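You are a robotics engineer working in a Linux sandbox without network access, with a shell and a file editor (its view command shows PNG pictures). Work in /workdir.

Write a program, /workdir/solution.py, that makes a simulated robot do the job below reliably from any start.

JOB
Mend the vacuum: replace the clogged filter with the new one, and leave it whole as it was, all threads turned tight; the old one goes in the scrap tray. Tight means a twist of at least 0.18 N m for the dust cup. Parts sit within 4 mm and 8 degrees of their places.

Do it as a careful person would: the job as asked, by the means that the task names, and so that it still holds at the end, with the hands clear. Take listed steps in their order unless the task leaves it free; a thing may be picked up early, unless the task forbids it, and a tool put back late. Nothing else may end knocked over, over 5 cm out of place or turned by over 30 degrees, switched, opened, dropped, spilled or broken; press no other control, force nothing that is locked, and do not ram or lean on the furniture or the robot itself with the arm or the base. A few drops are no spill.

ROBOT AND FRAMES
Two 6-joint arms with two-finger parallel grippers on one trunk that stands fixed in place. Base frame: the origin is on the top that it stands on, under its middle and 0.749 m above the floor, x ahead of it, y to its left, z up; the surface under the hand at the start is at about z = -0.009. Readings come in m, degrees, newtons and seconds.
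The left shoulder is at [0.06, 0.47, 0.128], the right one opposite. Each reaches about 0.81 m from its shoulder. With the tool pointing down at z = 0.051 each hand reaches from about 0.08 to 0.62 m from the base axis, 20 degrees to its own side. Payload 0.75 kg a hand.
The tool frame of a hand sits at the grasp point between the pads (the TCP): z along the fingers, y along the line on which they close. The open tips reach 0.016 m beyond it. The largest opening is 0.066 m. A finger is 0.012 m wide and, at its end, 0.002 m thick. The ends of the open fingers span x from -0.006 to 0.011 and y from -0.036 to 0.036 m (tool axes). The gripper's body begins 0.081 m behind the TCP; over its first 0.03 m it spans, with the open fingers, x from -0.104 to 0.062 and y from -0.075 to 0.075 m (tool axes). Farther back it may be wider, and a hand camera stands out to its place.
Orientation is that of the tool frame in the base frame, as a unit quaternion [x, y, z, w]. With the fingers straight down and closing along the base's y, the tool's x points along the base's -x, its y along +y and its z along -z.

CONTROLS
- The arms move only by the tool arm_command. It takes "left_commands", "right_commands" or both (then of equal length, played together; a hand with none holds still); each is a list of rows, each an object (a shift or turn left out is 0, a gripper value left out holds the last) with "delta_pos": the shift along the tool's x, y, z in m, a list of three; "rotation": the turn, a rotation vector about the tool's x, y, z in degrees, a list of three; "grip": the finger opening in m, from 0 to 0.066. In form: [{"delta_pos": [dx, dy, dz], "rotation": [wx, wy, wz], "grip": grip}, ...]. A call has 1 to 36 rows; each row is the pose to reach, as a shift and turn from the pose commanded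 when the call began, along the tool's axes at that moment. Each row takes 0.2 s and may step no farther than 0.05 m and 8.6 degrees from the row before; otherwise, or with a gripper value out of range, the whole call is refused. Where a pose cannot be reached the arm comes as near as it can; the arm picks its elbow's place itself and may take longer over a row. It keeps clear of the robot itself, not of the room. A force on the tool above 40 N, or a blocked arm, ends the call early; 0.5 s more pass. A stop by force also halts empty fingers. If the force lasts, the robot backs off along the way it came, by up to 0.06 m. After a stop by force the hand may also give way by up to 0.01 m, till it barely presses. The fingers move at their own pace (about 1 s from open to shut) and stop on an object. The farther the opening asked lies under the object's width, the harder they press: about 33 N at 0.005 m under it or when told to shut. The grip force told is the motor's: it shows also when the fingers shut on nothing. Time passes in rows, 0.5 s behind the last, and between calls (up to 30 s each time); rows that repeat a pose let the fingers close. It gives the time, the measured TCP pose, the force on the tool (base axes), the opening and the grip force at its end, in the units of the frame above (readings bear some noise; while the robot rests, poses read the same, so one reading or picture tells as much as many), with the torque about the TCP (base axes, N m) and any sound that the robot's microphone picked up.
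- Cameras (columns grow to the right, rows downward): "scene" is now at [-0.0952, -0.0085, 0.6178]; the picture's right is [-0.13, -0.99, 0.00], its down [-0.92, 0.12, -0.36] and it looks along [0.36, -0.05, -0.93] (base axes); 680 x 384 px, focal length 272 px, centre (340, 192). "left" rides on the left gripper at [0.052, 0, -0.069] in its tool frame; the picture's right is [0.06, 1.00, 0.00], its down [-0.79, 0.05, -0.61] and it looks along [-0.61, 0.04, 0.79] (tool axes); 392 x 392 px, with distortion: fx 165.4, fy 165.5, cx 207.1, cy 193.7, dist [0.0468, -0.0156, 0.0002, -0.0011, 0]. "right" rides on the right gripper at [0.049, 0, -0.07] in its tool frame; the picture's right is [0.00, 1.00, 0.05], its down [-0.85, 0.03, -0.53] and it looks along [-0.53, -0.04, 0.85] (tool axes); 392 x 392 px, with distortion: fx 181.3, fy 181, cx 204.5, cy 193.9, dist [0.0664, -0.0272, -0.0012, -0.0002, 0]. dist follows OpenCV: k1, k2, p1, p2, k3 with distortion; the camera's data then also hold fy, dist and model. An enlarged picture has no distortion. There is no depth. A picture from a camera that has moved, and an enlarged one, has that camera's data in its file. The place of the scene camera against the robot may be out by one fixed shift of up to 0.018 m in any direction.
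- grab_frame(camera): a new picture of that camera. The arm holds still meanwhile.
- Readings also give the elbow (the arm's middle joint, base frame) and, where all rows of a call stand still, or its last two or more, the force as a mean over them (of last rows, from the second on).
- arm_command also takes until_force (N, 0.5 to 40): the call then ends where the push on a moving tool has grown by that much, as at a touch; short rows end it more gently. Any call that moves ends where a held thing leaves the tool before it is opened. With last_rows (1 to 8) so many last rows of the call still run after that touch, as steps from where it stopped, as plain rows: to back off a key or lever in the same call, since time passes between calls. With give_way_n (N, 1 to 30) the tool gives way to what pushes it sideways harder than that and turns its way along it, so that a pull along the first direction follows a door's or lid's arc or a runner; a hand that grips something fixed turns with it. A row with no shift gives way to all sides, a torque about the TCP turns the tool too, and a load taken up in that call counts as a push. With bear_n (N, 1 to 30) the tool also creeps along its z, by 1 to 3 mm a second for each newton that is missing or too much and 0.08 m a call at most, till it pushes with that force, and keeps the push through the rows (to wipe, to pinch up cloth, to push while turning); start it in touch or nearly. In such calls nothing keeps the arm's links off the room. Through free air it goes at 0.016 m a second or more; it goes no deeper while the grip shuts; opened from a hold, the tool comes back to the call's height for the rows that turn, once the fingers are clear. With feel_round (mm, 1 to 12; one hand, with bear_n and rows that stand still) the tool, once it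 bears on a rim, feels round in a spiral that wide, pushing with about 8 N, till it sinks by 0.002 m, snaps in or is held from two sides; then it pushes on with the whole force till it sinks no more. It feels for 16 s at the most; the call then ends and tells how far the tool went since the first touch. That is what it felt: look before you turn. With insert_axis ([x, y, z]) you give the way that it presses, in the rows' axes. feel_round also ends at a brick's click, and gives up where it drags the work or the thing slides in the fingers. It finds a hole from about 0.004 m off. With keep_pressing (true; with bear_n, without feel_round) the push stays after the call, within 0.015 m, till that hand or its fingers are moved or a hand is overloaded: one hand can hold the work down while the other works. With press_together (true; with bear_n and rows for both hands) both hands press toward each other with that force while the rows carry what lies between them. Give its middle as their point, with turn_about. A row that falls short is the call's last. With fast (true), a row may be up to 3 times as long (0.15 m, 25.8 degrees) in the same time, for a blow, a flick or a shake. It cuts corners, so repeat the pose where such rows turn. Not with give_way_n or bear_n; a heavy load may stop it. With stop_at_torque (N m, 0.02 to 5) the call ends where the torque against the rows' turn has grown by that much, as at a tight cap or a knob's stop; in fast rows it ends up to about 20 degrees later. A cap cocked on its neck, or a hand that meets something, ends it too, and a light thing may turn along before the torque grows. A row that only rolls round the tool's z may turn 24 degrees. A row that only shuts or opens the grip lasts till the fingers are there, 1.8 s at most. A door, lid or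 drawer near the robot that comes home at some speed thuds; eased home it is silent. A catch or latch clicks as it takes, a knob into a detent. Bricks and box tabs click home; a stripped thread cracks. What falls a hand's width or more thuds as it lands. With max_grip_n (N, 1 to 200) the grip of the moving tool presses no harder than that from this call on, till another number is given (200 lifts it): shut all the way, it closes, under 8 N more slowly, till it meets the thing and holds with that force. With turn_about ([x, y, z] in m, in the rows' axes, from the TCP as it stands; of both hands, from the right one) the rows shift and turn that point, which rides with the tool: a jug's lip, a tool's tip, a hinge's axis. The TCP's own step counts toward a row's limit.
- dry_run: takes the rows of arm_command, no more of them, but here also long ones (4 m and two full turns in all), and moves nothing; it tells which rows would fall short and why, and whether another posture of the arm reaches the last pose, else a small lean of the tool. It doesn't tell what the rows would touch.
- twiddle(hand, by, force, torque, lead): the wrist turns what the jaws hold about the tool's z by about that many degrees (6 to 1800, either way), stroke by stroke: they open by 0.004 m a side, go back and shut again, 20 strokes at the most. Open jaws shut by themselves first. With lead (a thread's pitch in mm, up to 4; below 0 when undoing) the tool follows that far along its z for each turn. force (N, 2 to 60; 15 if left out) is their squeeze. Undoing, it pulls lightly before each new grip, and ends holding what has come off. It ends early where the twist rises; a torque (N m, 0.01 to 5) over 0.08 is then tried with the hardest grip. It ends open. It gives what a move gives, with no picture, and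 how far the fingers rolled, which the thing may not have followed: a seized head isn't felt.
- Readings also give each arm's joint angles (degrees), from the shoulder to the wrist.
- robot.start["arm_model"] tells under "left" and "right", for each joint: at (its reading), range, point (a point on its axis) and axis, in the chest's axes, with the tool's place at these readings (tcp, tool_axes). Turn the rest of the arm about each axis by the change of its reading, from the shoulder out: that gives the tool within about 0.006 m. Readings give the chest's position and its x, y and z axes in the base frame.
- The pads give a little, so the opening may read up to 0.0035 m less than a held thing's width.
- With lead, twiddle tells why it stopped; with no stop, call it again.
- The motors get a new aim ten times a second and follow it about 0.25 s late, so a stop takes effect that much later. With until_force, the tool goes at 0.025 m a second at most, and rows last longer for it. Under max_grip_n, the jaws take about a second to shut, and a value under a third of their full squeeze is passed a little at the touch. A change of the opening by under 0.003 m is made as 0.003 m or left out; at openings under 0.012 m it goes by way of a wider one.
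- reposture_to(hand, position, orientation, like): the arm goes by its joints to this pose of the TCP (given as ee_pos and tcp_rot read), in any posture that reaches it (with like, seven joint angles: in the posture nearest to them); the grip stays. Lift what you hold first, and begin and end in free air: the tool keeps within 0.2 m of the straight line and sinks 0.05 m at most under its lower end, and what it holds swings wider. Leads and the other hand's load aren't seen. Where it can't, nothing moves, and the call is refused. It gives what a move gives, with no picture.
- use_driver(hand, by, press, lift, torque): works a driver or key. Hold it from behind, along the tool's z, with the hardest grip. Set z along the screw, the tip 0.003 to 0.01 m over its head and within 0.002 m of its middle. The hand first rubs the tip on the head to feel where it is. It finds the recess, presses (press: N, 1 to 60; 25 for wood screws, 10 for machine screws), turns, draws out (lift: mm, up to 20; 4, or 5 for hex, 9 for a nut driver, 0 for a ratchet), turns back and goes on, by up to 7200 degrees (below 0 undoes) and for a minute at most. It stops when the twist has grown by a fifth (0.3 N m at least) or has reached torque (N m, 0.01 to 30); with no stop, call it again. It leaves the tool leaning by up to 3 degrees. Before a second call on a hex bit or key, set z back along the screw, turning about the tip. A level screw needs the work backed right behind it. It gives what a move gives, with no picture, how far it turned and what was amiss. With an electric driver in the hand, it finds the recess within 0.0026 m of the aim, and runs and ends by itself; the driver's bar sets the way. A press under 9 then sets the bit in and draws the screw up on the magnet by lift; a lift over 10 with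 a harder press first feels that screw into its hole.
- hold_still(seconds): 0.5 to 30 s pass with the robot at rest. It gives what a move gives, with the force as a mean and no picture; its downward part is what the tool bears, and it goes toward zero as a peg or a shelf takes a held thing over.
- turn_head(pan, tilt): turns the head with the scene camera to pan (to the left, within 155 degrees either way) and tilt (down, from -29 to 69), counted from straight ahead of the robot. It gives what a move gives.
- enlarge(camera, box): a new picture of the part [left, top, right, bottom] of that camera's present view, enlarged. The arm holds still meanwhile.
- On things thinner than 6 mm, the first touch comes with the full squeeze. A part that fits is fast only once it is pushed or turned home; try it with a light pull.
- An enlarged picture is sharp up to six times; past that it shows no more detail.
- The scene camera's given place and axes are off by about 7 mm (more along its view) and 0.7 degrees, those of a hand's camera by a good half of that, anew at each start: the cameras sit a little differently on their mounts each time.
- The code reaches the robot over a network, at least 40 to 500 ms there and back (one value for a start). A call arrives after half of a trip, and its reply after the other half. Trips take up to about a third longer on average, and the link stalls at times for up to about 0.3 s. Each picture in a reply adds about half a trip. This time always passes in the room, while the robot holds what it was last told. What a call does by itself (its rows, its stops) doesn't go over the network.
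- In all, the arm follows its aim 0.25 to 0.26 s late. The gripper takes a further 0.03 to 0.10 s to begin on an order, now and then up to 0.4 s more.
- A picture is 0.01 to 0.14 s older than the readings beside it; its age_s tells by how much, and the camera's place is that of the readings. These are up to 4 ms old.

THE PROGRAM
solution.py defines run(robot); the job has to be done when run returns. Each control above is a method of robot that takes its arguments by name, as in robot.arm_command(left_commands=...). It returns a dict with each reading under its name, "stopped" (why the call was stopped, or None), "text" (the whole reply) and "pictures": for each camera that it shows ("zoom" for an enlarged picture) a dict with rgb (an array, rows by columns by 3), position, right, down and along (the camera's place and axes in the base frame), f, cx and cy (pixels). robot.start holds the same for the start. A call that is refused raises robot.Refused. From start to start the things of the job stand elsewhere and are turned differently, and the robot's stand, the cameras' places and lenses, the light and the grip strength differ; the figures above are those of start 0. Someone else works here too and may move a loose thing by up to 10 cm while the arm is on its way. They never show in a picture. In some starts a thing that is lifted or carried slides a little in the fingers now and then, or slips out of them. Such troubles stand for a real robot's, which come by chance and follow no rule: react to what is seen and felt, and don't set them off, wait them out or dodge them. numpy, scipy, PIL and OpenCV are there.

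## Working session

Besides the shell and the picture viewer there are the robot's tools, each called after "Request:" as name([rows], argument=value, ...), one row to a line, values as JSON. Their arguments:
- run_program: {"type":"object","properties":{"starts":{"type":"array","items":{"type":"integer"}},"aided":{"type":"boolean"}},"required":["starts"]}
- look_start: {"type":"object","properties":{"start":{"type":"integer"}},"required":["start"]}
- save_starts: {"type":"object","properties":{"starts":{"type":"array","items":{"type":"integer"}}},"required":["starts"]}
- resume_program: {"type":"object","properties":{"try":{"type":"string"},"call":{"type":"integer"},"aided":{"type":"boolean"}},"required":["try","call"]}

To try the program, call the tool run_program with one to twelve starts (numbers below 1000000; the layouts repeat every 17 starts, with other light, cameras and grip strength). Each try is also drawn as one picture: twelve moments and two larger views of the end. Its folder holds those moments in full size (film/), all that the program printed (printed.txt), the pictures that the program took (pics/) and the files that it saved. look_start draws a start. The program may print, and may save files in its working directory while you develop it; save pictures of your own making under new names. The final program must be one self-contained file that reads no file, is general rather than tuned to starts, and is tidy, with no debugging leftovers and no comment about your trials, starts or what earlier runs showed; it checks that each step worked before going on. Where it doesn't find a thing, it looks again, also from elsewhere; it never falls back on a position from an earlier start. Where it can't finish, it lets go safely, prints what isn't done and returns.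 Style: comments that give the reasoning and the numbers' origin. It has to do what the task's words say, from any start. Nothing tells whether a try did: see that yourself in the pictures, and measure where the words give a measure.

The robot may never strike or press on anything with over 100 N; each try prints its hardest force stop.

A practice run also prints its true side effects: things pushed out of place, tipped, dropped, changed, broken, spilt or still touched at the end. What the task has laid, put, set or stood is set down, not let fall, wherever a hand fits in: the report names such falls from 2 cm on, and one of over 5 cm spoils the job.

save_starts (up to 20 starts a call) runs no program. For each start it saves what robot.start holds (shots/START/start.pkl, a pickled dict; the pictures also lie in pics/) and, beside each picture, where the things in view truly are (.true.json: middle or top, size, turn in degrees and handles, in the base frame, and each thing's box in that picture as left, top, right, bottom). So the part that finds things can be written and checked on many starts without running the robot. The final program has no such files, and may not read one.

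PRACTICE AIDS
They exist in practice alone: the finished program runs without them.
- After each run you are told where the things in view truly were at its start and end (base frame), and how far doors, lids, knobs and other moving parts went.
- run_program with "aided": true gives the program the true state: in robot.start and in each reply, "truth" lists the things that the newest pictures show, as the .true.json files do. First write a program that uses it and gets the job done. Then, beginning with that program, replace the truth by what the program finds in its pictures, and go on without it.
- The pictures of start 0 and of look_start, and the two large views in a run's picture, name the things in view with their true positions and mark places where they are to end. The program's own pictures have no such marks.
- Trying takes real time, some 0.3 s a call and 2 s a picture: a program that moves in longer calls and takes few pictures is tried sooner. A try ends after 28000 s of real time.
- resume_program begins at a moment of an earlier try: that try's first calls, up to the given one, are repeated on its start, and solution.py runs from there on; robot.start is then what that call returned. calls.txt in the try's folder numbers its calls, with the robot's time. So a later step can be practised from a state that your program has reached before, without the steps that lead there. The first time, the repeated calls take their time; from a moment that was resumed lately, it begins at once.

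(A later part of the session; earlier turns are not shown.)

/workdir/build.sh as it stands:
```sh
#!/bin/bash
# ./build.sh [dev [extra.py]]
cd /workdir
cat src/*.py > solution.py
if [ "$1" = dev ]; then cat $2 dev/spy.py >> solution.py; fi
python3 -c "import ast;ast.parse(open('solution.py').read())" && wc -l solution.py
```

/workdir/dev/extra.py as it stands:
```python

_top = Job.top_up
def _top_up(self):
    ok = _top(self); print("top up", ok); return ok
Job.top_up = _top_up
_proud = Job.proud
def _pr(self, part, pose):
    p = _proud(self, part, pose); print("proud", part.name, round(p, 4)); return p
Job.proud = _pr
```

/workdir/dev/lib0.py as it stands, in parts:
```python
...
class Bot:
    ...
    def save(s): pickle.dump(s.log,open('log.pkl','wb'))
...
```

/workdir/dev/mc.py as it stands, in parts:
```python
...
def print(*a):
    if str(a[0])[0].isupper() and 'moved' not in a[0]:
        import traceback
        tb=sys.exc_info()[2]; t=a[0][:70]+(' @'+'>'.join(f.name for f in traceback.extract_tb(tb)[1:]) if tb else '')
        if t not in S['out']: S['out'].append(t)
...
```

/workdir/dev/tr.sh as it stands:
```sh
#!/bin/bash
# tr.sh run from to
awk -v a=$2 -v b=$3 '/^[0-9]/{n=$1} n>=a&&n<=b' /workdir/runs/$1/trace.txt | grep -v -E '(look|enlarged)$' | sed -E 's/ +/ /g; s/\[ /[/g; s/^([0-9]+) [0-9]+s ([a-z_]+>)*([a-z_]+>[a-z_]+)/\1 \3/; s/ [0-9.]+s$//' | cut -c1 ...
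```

Request:
run_program(starts=[324,318], aided=true)

```text
start 324: the program ran to its end; ended at 716 s after 470 calls; force stops 0; side effects: none; picture: runs/039_start324/film.png
truly, at the start (base frame, m): vacuum body middle [0.204, -0.076, 0.048], turned -118.0 degrees; new filter middle [0.153, -0.208, 0.023], turned 69.0 degrees; steel filter cage middle [0.204, -0.076, 0.12], turned -118.0 degrees; dust cup middle [0.204, -0.076, 0.139], turned -118.0 degrees; clogged filter middle [0.204, -0.076, 0.113], turned -118.0 degrees; scrap tray inside top [0.115, 0.217, 0.003], turned -89.0 degrees; vacuum leaflet middle [0.353, 0.049, 0.129], turned -79.0 degrees; scrap tray middle [0.115, 0.217, 0.012], turned -89.0 degrees
truly, at the end (base frame, m): vacuum body middle [0.198, -0.078, 0.048], turned -119.0 degrees; new filter middle [0.199, -0.079, 0.113], turned 41.0 degrees; steel filter cage middle [0.198, -0.079, 0.12], turned -23.0 degrees; dust cup middle [0.198, -0.078, 0.139], turned -96.0 degrees; clogged filter middle [0.111, 0.216, 0.027], turned -139.0 degrees; scrap tray inside top [0.115, 0.217, 0.003], turned -89.0 degrees; scrap tray middle [0.115, 0.217, 0.012], turned -89.0 degrees; vacuum leaflet middle [0.353, 0.049, 0.129], turned -79.0 degrees
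[223 322s] Trouble: the cage is not where it was.

start 318: the program ran to its end; ended at 867 s after 519 calls; force stops 0; side effects: none; picture: runs/039_start318/film.png
truly, at the start (base frame, m): vacuum body middle [0.1, -0.079, 0.039], turned -136.0 degrees; new filter middle [0.079, -0.186, 0.018], turned -82.0 degrees; steel filter cage middle [0.1, -0.079, 0.103], turned -136.0 degrees; dust cup middle [0.1, -0.079, 0.12], turned -35.0 degrees; scrap tray inside top [0.215, 0.225, 0.0], turned -131.0 degrees; vacuum leaflet middle [0.345, -0.17, 0.125], turned -131.0 degrees; scrap tray middle [0.215, 0.225, 0.009], turned -131.0 degrees
truly, at the end (base frame, m): vacuum body middle [0.116, -0.09, 0.039], turned -139.0 degrees; new filter middle [0.117, -0.09, 0.096], turned -166.0 degrees; steel filter cage middle [0.116, -0.089, 0.103], turned -127.0 degrees; dust cup middle [0.116, -0.09, 0.119], turned -125.0 degrees; clogged filter middle [0.204, 0.211, 0.021], turned -105.0 degrees; scrap tray inside top [0.215, 0.225, 0.0], turned -131.0 degrees; vacuum leaflet middle [0.336, -0.167, 0.125], turned -133.0 degrees; scrap tray middle [0.215, 0.225, 0.009], turned -131.0 degrees
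```

```bash
cd /workdir; dev/tr.sh 039_start318 0 12 420; grep -n "leaflet" runs/039_start318/trace.txt | cut -c1-60 | head; echo; dev/tr.sh 039_start324 218 226 400;  grep -n "{cage" runs/039_start324/trace.txt | sed -E 's/^[0-9]+:([0-9]+ [0-9]+s [a-z_>]+).*(\{cage[^}]*\}).*/\1 \2/'; echo; tail -25 runs/039_start318/trace.txt | cut -c1-200
```

```text
1 1s look_round {body [100 -79 39] t0 y-136.0} {new filter [79 -186 18] t0 y-82.0} {cage [100 -79 103] t0 y-136.0} {dust cup [100 -79 120] t0 y-35.0} {leaflet [345 -170 125] t0 y-131.0} {scrap tray [215 225 9] t0 y-131.0}
2 survey>overview
3 relax>reposture l [396.3 470.4 252.1] F[3 0 2] T-0.01 w65.9 g0
4 3s look_round
5 rest>travel l [300.6 469.7 327.7] F[3 -1 -7] T0.01 w65.9 g0
6 calibrate>grip l [300.1 469.7 328.4] F[4 0 -2] T-0.02 w30.0 g0
8 calibrate>grip l [300.1 469.7 328.4] F[2 1 -5] T-0.02 w65.9 g0
10 relax>reposture r [311.9 -349.9 257.1] F[-1 -1 -4] T-0.01 w65.9 g0
11 11s look_round
12 rest>travel r [213.2 -286.4 329.1] F[2 2 -4] T0.0 w65.9 g0 {leaflet [336 -167 125] t0 y-133.0}
1:1 1s look_round {body [100 -79  39] t0 y-136.0} {new filte
12:12 15s look_round>rest>travel r [ 213.2 -286.4  329.1] F[

218 hover>travel r [196.4 -78.4 182. ] F[4 15 4] T0.05 w65.9 g0
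 fit vacuum: q0.77 foot [196.8 -78.2 0.8] d [0.1 0.2 -0.1] ax [-0. -0.]
220 hover>travel r [258.7 -277.8 90.2] F[6 8 -2] T0.04 w65.9 g0
221 hover>travel
 fit cage: NONE
 fit cage: q0.50 foot [303.2 -259. 20. ] d [43.5 19.7 19.2] ax [1.5 -15.9]
## RAISED in install>take>hover>sight
## Trouble: the cage is not where it was.
224 relax>reposture r [258.9 -278.1 90.2] F[0 -1 -3] T-0.03 w65.9 g0
225 324s recover
226 recover>grip r [259. -278.2 90.1] F[0 -2 -3] T-0.03 w65.9 g0
1 1s look_round {cage [204 -76 120] t0 y-118.0}
45 54s remove>grasp_outermost>inspect>hold_body>grip {cage [202 -76 120] t0 y-118.0}
139 216s remove>shift>go {cage [200 -77 131] t0 y-119.0}
140 219s remove>lift>shift>go {cage [201 -77 187] t0 y-119.0}
142 227s remove>put>bring>travel {cage [ 262 -282   52] t1 y-178.0}
146 230s remove>put>set_down>go {cage [ 262 -281   29] t1 y-178.0}
147 231s remove>put>set_down>press_down>go {cage [ 262 -281   26] t1 y-178.0}
149 232s remove>put>set_down>press_down {cage [ 262 -281   22] t1 y-178.0}
182 281s install>inspect>hover>travel {cage [ 326 -254   22] t0 y-176.0}
273 409s install>take>shift>go {cage [ 327 -254   51] t0 y-177.0}
275 418s install>insert>bring>travel {cage [ 237 -111  211] t1 y-56.0}
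276 421s install>insert>bring>travel {cage [197 -79 186] t1 y-23.0}
279 423s install>insert>settle>go {cage [198 -79 165] t1 y-22.0}
281 426s install>insert>settle>go {cage [198 -79 124] t0 y-22.0}
283 427s install>insert>settle>go {cage [199 -79 121] t0 y-22.0}
286 430s install>insert>settle {cage [198 -79 120] t1 y-22.0}

502 831s tidy>take>clasp>look
      fit vacuum: q0.81 foot [ 178.7 -106.5   -5.7] d [ 0.   0.6 -0.3] ax [-0.  0.] 0.1s
503 834s tidy>take>clasp>grip r [ 177.6 -106.4  108.8] F[-1 -2  3] T0.02 w46.5 g33
504 836s tidy>take>shift>go r [ 177.9 -106.9  136. ] F[  0   0 -11] T0.03 w46.5 g32 {body [ 182 -112   66] t0 y-136.0} {new filter [ 182 -112  123] t0 y-156.0} {cage [ 183 -113  130] t0 y-119.0} {dust
505 836s tidy>take>sight_load>look
506 836s tidy>take>sight_load>look
      fit vacuum: q0.82 foot [ 178.1 -107.9   21.8] d [ 0.9 -0.3  0.3] ax [0.1 0.4] 0.0s
507 840s tidy>put>bring>travel r [ 95.2 -74.5 137.6] F[  0 -14   0] T-0.01 w48.6 g32 {body [110 -86  42] t9 y-142.0} {new filter [103 -80  99] t9 y-169.0} {cage [101 -79 104] t9 y-130.0} {dust cup [10
508 840s tidy>put>bring>sight_load>look
509 840s tidy>put>bring>sight_load>look
      fit vacuum: q0.14 foot [ 95.6 -75.1  23.6] d [ 0.2  0.1 -0. ] ax [-0.2  0.1] 0.0s
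      fit vacuum: NONE 0.6s
      fit vacuum: NONE 1.3s
      fit vacuum: NONE 4.1s
510 848s tidy>put>set_down>go r [ 95.7 -72.8 137.7] F[0 2 8] T-0.02 w48.5 g31 {cage [102 -77 104] t9 y-130.0} {dust cup [101 -76 121] t9 y-128.0}
511 850s tidy>put>set_down>press_down>go r [ 96.8 -71.3 137.5] F[ 1  7 13] T0.01 w48.5 g32 {new filter [104 -77  99] t10 y-168.0}
512 850s tidy>put>set_down>press_down r [ 97.3 -70.3 137.6] F[ 2  8 16] T-0.01 w48.5 g31
513 852s tidy>put>set_down>release>grip r [ 97.3 -70.3 137.6] F[-1 -4 -3] T0.0 w64.4 g0 {body [113 -88  41] t5 y-140.0} {new filter [109 -84  98] t5 y-166.0} {cage [108 -83 104] t5 y-128.0} {dust cup 
514 856s tidy>put>set_down>release>go r [ 96.9 -69.2 209.3] F[ 1 -1 -8] T0.04 w64.4 g0 {body [116 -90  39] t0 y-139.0} {new filter [117 -90  96] t0 y-166.0} {cage [116 -89 103] t0 y-127.0} {dust cup [
515 856s tidy>put>set_down>sight>look
      fit vacuum: NONE 0.1s
516 856s tidy>put>set_down>sight>look
      fit vacuum: q0.83 foot [112.4 -85.8  -5.6] d [ 15.2 -17.7  -9.6] ax [-0.2  0.1] 5.8s
517 867s tidy>clear_view>rest>travel r [ 215.  -286.1  327.5] F[ 0  1 -8] T0.01 w64.4 g0
518 867s tidy>clear_view>rest>travel
```

```bash
cd /workdir; for d in runs/02[0-9]_* runs/03*; do t=$(grep -h "Trouble" $d/printed.txt 2>/dev/null | sed -E 's/^\[[^]]*\] //; s/Trouble: //' | uniq | head -3 | tr '\n' ' '); [ -n "$t" ] && echo "$(basename $d): $t" | cut -c1-200; done; ls -d runs/02[0-9]_* runs/03* | wc -l; grep -l "slipped" runs/*/printed.txt; cat dev/tools.py; cat dev/mc.py | head -80; du -sh runs; df -h . | tail -1; nproc
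```

```text
020_start1: the left arm has no clear way. 
020_start10: the new filter is not where it was. 
020_start2: the left arm has no clear way. 
020_start5: the cage is not where it was. 
020_start6: the fingers did not shut on the clogged filter. 
020_start8: the left arm has no clear way. 
021_start13: the new filter is not where it was. 
021_start14: the vacuum has slid in the fingers. 
021_start15: the vacuum is not between the fingers. 
021_start23: the dust cup has swung in the fingers. the cage is not to be seen on the body. the vacuum is not where it was. 
021_start9: the right arm was stopped: out of reach. 
022_start17: the clogged filter is not between the fingers. 
022_start18: reposture_to was refused: it found no way there; nothing moved. 
022_start20: the right arm was stopped: stopped in row 11 (right hand): the force on the tool passed its limit at 40 N (the readings are from after the stop); the commanded pose is now the measured on
022_start24: the new filter is not where it was. 
022_start25: the new filter is not where it was. 
022_start26: the dust cup is not between the fingers. 
023_start17: the new filter is not where it was. 
023_start18: the clogged filter is out of reach. 
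023_start26: the new filter is not where it was. 
023_start35: the dust cup has slid in the fingers. the clogged filter is out of reach. 
023_start38: the new filter is not where it was. 
024_start39: the new filter is not where it was. 
024_start42: the vacuum has slid in the fingers. 
024_start46: the vacuum has slid in the fingers. the right arm was stopped: out of reach. 
024_start47: the clogged filter is not where it was. 
024_start51: the dust cup has slid in the fingers. 
025_start46: the vacuum slid in the fingers. 
025_start63: the vacuum slid in the fingers. 
026_start85: the new filter has been moved. the vacuum slid in the fingers. 
027_start211: the vacuum is not where it was. 
027_start214: the clogged filter is not where it was. 
033_start68: the new filter has been moved. 
033_start98: the new filter has been moved. 
036_start110: the cage has been moved. 
036_start111: the new filter is not to be seen. 
036_start117: the cage is not where it was. 
037_start129: the clogged filter is not where it was. 
038_start324: the dust cup is not where it was. the dust cup is not to be seen. 
038_start327: the cage has been moved. 
039_start324: the cage is not where it was. 
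126
runs/016_start2/printed.txt
runs/022_start20/printed.txt
import glob,pickle,json,time
exec(''.join(open(f).read() for f in sorted(glob.glob('/workdir/src/*.py'))))
np.set_printoptions(precision=4,suppress=True,linewidth=200,legacy='1.25')
def canvas(v,z=1):
    return cv2.resize((255*(v.rgb/255.)**0.7).astype(np.uint8),None,fx=z,fy=z,interpolation=cv2.INTER_CUBIC)
def dots(im,v,P,z=1,col=(0,255,0)):
    for p in (v.pixel(P)+.5)*z-.5:
        if abs(p).max()<5000: cv2.circle(im,(int(round(p[0])),int(round(p[1]))),0 if z<1.5 else 1,col,-1)
def draw(v,items,z=1,text=''):
    im=canvas(v,z)
    for (part,pose,scr),col in zip(items,((0,255,0),(255,0,0),(255,255,0),(255,0,255))*9):
        m=part.outline(v,pose,scr)
        if len(m): dots(im,v,part.curve(pose,v.eye,m)[0],z,col)
    for i,t in enumerate(text.split('\n')): cv2.putText(im,t,(3,14+15*i),0,.45,(255,255,0))
    return im
def sheet(ims,cols,path='/tmp/a.png'):
    H=max(i.shape[0] for i in ims); W=max(i.shape[1] for i in ims)
    ims=[np.pad(i,((0,H-i.shape[0]),(0,W-i.shape[1]),(0,0))) for i in ims]; ims+=[ims[0]*0]*(-len(ims)%cols)
    cv2.imwrite(path,np.vstack([np.hstack(ims[i:i+cols]) for i in range(0,len(ims),cols)])[...,::-1])
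def layout(s): return {t['name']:t for f in glob.glob('/workdir/shots/%d/pics/*.true.json'%(s%17)) for t in json.load(open(f))['things']}
def true_scale(T): return (T['vacuum body']['size'][2]+T['dust cup']['size'][2]+T['steel filter cage']['size'][2])/.2371
def log(run): return pickle.load(open(glob.glob('/workdir/runs/%s/log.pkl'%run)[0],'rb'))
class Fingers:
    hides=Arm.hides
    def __init__(s,w): s.w=w
    def reading(s,n): return s.w
def mkpart(d):
    h=round(d['height']); n=d['name']
    sh=(VACUUM if h>170 else BODY if h<100 else BODY.under(CAGE,92,True) if h>132 else BODY.under(FILTER,84,True)) if n=='vacuum' else CUP if 'cup' in n else CAGE if 'cage' in n else BODY if 'body' in n else FILTER
    p=Part(n,sh,d['grasp']); p.scale=d['scale']; return p
def unpack(e):
    return View(e['pic'],e['eye'],e['axes']),mkpart(e['part']),[(mkpart(s),Pose(*p)) if isinstance(s,dict) else (Fingers(s),p) for s,p in e['screens']]
def snaps(run): return [(e['n'],e['why'],e['job']) for e in log(run) if e['kind']=='snap']
def thaw(run,n): return pickle.loads([j for m,w,j in snaps(run) if m==n][0])
# kinematic Monte Carlo of the planner: mc.py seed0 nseeds [layouts]
exec(open('/workdir/dev/tools.py').read())
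import sys,os
def bank():
    if os.path.exists('/tmp/bank.pkl'): return pickle.load(open('/tmp/bank.pkl','rb'))
    B={}
    for d in sorted(glob.glob('/workdir/runs/0[2-9]*_start*')):
        try: s=[j for n,w,j in snaps(d.split('/')[-1]) if 'get_ready' in w]
        except Exception: continue
        if s: B[int(d.split('start')[1])]=s[0]
    pickle.dump(B,open('/tmp/bank.pkl','wb')); return B
W={}; S=dict(job=None,out=[],minroom=1)
def setq(self,q): self.aim=q; self.link.poses[self.side]=linkage(self.side,q)[:2]
def follow(self,path):
    j=S['job']; path=np.array(path)
    lo=np.array([-170,-105,28,-175,-100,-175]); hi=np.array([170,72,170,175,128,175])
    if not ((path>lo)&(path<hi)).all(): raise Trouble('LIMIT %s %s'%(self.side,np.round(path[np.argmax(~((path>lo)&(path<hi)).all(1))])))
    if abs(np.diff(path,axis=0)).max(initial=0)>25: S['out'].append('JUMP %.0f %s'%(abs(np.diff(path,axis=0)).max(),sys._getframe(2).f_code.co_name))
    tcp,fr=linkage(self.side,np.vstack([self.joints(),path]))[:2]
    if sys._getframe(1).f_code.co_name=='travel' and (length(np.diff(tcp,axis=0)).max()>.047 or length(rotation_vector(np.swapaxes(fr[:-1],1,2)@fr[1:])).max()>8.3): S['out'].append('ROW TOO LONG')
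    skip=[p for p in j.bench.parts if p.pose and length((tcp-p.grasp_point(p.pose))[:,:2]).min()<.015]+(['tray'] if length((tcp-j.bench.tray.middle)[:,:2]).min()<.02 else [])
    r=j.plan.room(self,path,skip,[j.plan.other(self).bulk()] if not (j.holder_level and j.vacuum in skip) else [],self.reading('width')).min()
    if r<S['minroom']: S['minroom']=r; S['at']='>'.join(sys._getframe(k).f_code.co_name for k in (4,3,2))
    setq(self,path[-1])
def grip(self,o):
    j=S['job']; w=o
    if o==0: w=2*S['last'].radius
    self.link.readings[self.side+'_width']=w
def sight(self,part,reach):
    if length(W[part.name].foot-part.pose.foot)>reach+.02: part.pose=None; raise Trouble('moved')
    part.pose=W[part.name]; self.table=part.bottom(part.pose); S['last']=part
def clasp(self,arm,part,pose,frame,screens=()):
    arm.go(part.grasp_point(pose),frame); S['last']=part; arm.grip(0); arm.carry(part,pose); part.pose=None
def press_down(self): self.shift(-UP*.008); return True
_release=Job.release
def release(self,arm): W[arm.load.name]=arm.load_pose(); return _release(self,arm)
def find(self,part):
    if not part.pose: self.clear_view(); part.pose=W[part.name]
    self.last_seen=part.pose.foot
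def insert(self,part):
    w=self.worker; self.bring(w,*w.pose_to_put(self.on_body(self.vacuum.shape.height,CARRY_GAP),self.work_frame())); w.go(*w.pose_to_put(self.on_body(part.seat_mm),self.work_frame()))
_hover=Job.hover
def hover(self,arm,part,frame):
    if S['move']==part.name and not (part is self.vacuum and self.holder_level):
        S['move']=None; rng=S['rng']
        for _ in range(200):
            f=W[part.name].foot+about(UP,rng.uniform(0,360))[:,0]*rng.uniform(.05,.1)
            if self.bench.inside(f)>.05 and self.bench.distance(f+UP*np.array([[.0],[.02],[part.height]]),[part],[a.bulk() for a in self.arms]).min()>part.radius+.015:
                W[part.name]=Pose(f,UP)
                if S['lie']: W[part.name]=Pose(f+UP*part.radius,about(UP,rng.uniform(0,360))[:,0]) if rng.random()<.85 or part.height>.06 else Pose(f+UP*part.height,-UP)
                S['out'].append('%s->%s'%(part.name,np.round(f[:2],2))); break
    return _hover(self,arm,part,frame)
class FV:
    eye=np.array([0,0,1.]); colours={'red':0}
    def pick(s,l,p): return np.ones(len(p))
Arm.follow=follow; Arm.grip=grip; Arm.sight=sight; Arm.sight_load=lambda s,*a:None; Arm.press_down=press_down; Arm.look=lambda s,*a:FV()
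Arm.settle=lambda s,t,f,within=0:s.go(t,f); Arm.reposture=lambda s,t,f:follow(s,np.linspace(s.joints(),s.joints_for(t,f),30))
Job.clasp=clasp; Job.release=release; Job.find=find; Job.insert=insert; Job.hover=hover; Job.unscrew=lambda s:None; Job.tighten=lambda s:None
Job.outermost=lambda s:s.on_body(s.stack[-1].seat_mm); Job.find_tray=Job.look_round=lambda s:None
Bench.tray_has_moved=lambda s:False
_p=print
def print(*a):
    if str(a[0])[0].isupper() and 'moved' not in a[0]:
        import traceback
        tb=sys.exc_info()[2]; t=a[0][:70]+(' @'+'>'.join(f.name for f in traceback.extract_tb(tb)[1:]) if tb else '')
        if t not in S['out']: S['out'].append(t)
_bent=bent
def bent(path,lack):
    r=_bent(path,lack); S['out'].append('bent %.0f>%.0f'%(1000*lack(path),1000*r[0])); return r
def shuffle(j,rng):
    b=j.bench; t0=b.tray; v0,n0=j.vacuum.pose.foot,j.new.pose.foot; b.tray=j.vacuum.pose=j.new.pose=None
    def place(f0,far,r,h):
        while True:
            f=f0+about(UP,rng.uniform(0,360))[:,0]*far*rng.random()**.5
            d=min(length((f-s)[:2]) for s in SHOULDER.values())
            if f[0]>.05 and .17<d<.56 and b.inside(f)>.06 and b.distance(f+UP*np.array([[.0],[.02],[h]]),[]).min()>r: return f
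    b.tray=t0._replace(middle=place(t0.middle,.15,.085,.02),yaw=rng.uniform(0,180))
    j.vacuum.pose=Pose(place(v0,.15,.05,.18),UP); j.new.pose=Pose(place(n0,.25,.035,.04),UP)
    S['lay']='tray %s vac %s new %s'%tuple(np.round(x[:2],2) for x in (b.tray.middle,j.vacuum.pose.foot,j.new.pose.foot))
def one(B,l,seed,lie=False):
13G	runs
/dev/vda        252G   15G   67G  19% /
2
```

```bash
cd /workdir; cat > solution.py <<'E'
def run(robot):
    for i in range(4):
        r = robot.grab_frame(camera="scene")
        print(r["clock"] if "clock" in r else "", robot.start.get("right_ee_pos"), [(t["name"], t.get("centre"), t.get("tilt"), t.get("yaw")) for t in r["truth"] if "cup" in t["name"] or "cage" in t["name"]])
        robot.hold_still(seconds=0.7)
    raise RuntimeError("probe only")
E
```

```text
(no output)
```

Request:
resume_program(try="038_start324", call=231, aided=true)

```text
start 324: the program crashed; ended at 364 s after 8 calls; force stops 0; side effects: kv body is still touched; picture: runs/040_start324/film.png
truly, at the start (base frame, m): vacuum body middle [0.204, -0.076, 0.048], turned -118.0 degrees; new filter middle [0.153, -0.208, 0.023], turned 69.0 degrees; steel filter cage middle [0.204, -0.076, 0.12], turned -118.0 degrees; dust cup middle [0.204, -0.076, 0.139], turned -118.0 degrees; clogged filter middle [0.204, -0.076, 0.113], turned -118.0 degrees; scrap tray inside top [0.115, 0.217, 0.003], turned -89.0 degrees; vacuum leaflet middle [0.353, 0.049, 0.129], turned -79.0 degrees; scrap tray middle [0.115, 0.217, 0.012], turned -89.0 degrees
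truly, at the end (base frame, m): vacuum body middle [0.201, -0.077, 0.048], turned -118.0 degrees; new filter middle [0.202, -0.078, 0.113], turned 73.0 degrees; steel filter cage middle [0.202, -0.077, 0.12], turned -118.0 degrees; dust cup middle [0.044, -0.159, 0.053], turned 33.0 degrees; clogged filter middle [0.383, -0.3, 0.023], turned 166.0 degrees; scrap tray inside top [0.115, 0.217, 0.003], turned -89.0 degrees; vacuum leaflet middle [0.353, 0.049, 0.129], turned -79.0 degrees; scrap tray middle [0.115, 0.217, 0.012], turned -89.0 degrees
 [0.1965, -0.077, 0.1907] [('steel filter cage', [0.202, -0.077, 0.12], 0, -118.0), ('dust cup', [0.044, -0.159, 0.053], 0, 33.0)]
 [0.1965, -0.077, 0.1907] [('steel filter cage', [0.202, -0.077, 0.12], 0, -118.0), ('dust cup', [0.044, -0.159, 0.053], 0, 33.0)]
 [0.1965, -0.077, 0.1907] [('steel filter cage', [0.202, -0.077, 0.12], 0, -118.0), ('dust cup', [0.044, -0.159, 0.053], 0, 33.0)]
 [0.1965, -0.077, 0.1907] [('steel filter cage', [0.202, -0.077, 0.12], 0, -118.0), ('dust cup', [0.044, -0.159, 0.053], 0, 33.0)]
Traceback (most recent call last):
  File "solution.py", line 6, in run
    raise RuntimeError("probe only")
RuntimeError: probe only
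```

Request:
resume_program(try="038_start324", call=232, aided=true)

```text
start 324: the program crashed; ended at 371 s after 8 calls; force stops 0; side effects: kv body is still touched; picture: runs/041_start324/film.png
truly, at the start (base frame, m): vacuum body middle [0.204, -0.076, 0.048], turned -118.0 degrees; new filter middle [0.153, -0.208, 0.023], turned 69.0 degrees; steel filter cage middle [0.204, -0.076, 0.12], turned -118.0 degrees; dust cup middle [0.204, -0.076, 0.139], turned -118.0 degrees; clogged filter middle [0.204, -0.076, 0.113], turned -118.0 degrees; scrap tray inside top [0.115, 0.217, 0.003], turned -89.0 degrees; vacuum leaflet middle [0.353, 0.049, 0.129], turned -79.0 degrees; scrap tray middle [0.115, 0.217, 0.012], turned -89.0 degrees
truly, at the end (base frame, m): vacuum body middle [0.201, -0.077, 0.048], turned -118.0 degrees; new filter middle [0.202, -0.078, 0.113], turned 73.0 degrees; steel filter cage middle [0.202, -0.077, 0.12], turned -118.0 degrees; dust cup middle [-0.056, -0.063, 0.03], turned 57.0 degrees; clogged filter middle [0.383, -0.3, 0.023], turned 166.0 degrees; scrap tray inside top [0.115, 0.217, 0.003], turned -89.0 degrees; vacuum leaflet middle [0.353, 0.049, 0.129], turned -79.0 degrees; scrap tray middle [0.115, 0.217, 0.012], turned -89.0 degrees
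 [0.0382, -0.1596, 0.1539] [('steel filter cage', [0.202, -0.077, 0.12], 0, -118.0), ('dust cup', [-0.054, -0.065, 0.03], 109, 55.0)]
 [0.0382, -0.1596, 0.1539] [('steel filter cage', [0.202, -0.077, 0.12], 0, -118.0), ('dust cup', [-0.056, -0.063, 0.03], 114, 57.0)]
 [0.0382, -0.1596, 0.1539] [('steel filter cage', [0.202, -0.077, 0.12], 0, -118.0), ('dust cup', [-0.056, -0.063, 0.03], 114, 57.0)]
 [0.0382, -0.1596, 0.1539] [('steel filter cage', [0.202, -0.077, 0.12], 0, -118.0), ('dust cup', [-0.056, -0.063, 0.03], 114, 57.0)]
Traceback (most recent call last):
  File "solution.py", line 6, in run
    raise RuntimeError("probe only")
RuntimeError: probe only
```

```bash
cd /workdir; ./build.sh; cp -r src /tmp/src038; python - <<'E'
from PIL import Image, ImageDraw
import json,os
names=[str(n) for n in range(282,336) if os.path.exists(f'runs/038_start324/pics/{n}_zoom.png')][:48]
W=190
im=Image.new('RGB',(W*8,W*6))
for i,n in enumerate(names):
    p=Image.open(f'runs/038_start324/pics/{n}_zoom.png').convert('RGB').resize((W,W))
    d=ImageDraw.Draw(p); d.text((2,2),n,fill=(255,255,0))
    im.paste(p,(i%8*W,i//8*W))
im.save('/tmp/m324.png')
E
sed -n 80,140p dev/mc.py; wc -l src/*
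```

```text
1857 solution.py
def one(B,l,seed,lie=False):
    j=pickle.loads(B[l]); rng=np.random.default_rng(seed*100+l)
    j.cup_level=j.holder_level=None; j.vacuum.grasp_mm=120; shuffle(j,rng) if lie else 0; j.plan.dice=np.random.default_rng(0)
    W.clear(); W.update({p.name:p.pose for p in j.bench.parts if p.pose})
    S.update(job=j,out=[],minroom=1,rng=rng,lie=False,move=rng.choice([p.name for p in j.bench.parts]) if seed and not lie else None)
    j.run(); return j
if __name__=='__main__':
    B=bank(); a=sys.argv[1:]; lie='lie' in a; a=[int(x) for x in a if x!='lie']; n=0
    for seed in range(a[0],a[0]+a[1]):
        for l in a[2:] or {k%17:k for k in sorted(B)}.values():
            t=time.time(); one(B,l,seed,lie); n+=1
            if any(o[0].isupper() for o in S['out']) or S['minroom']<-.005: _p(l,seed,S.get('lay',''),'%.0fs room %.3f %s'%(time.time()-t,S['minroom'],S['at']),str(S['out'])[:420],flush=True)
    _p(n,'done')
  110 src/a_geometry.py
  370 src/b_vision.py
  361 src/c_arm.py
  197 src/d_bench.py
  250 src/e_plan.py
  569 src/f_job.py
 1857 total
```

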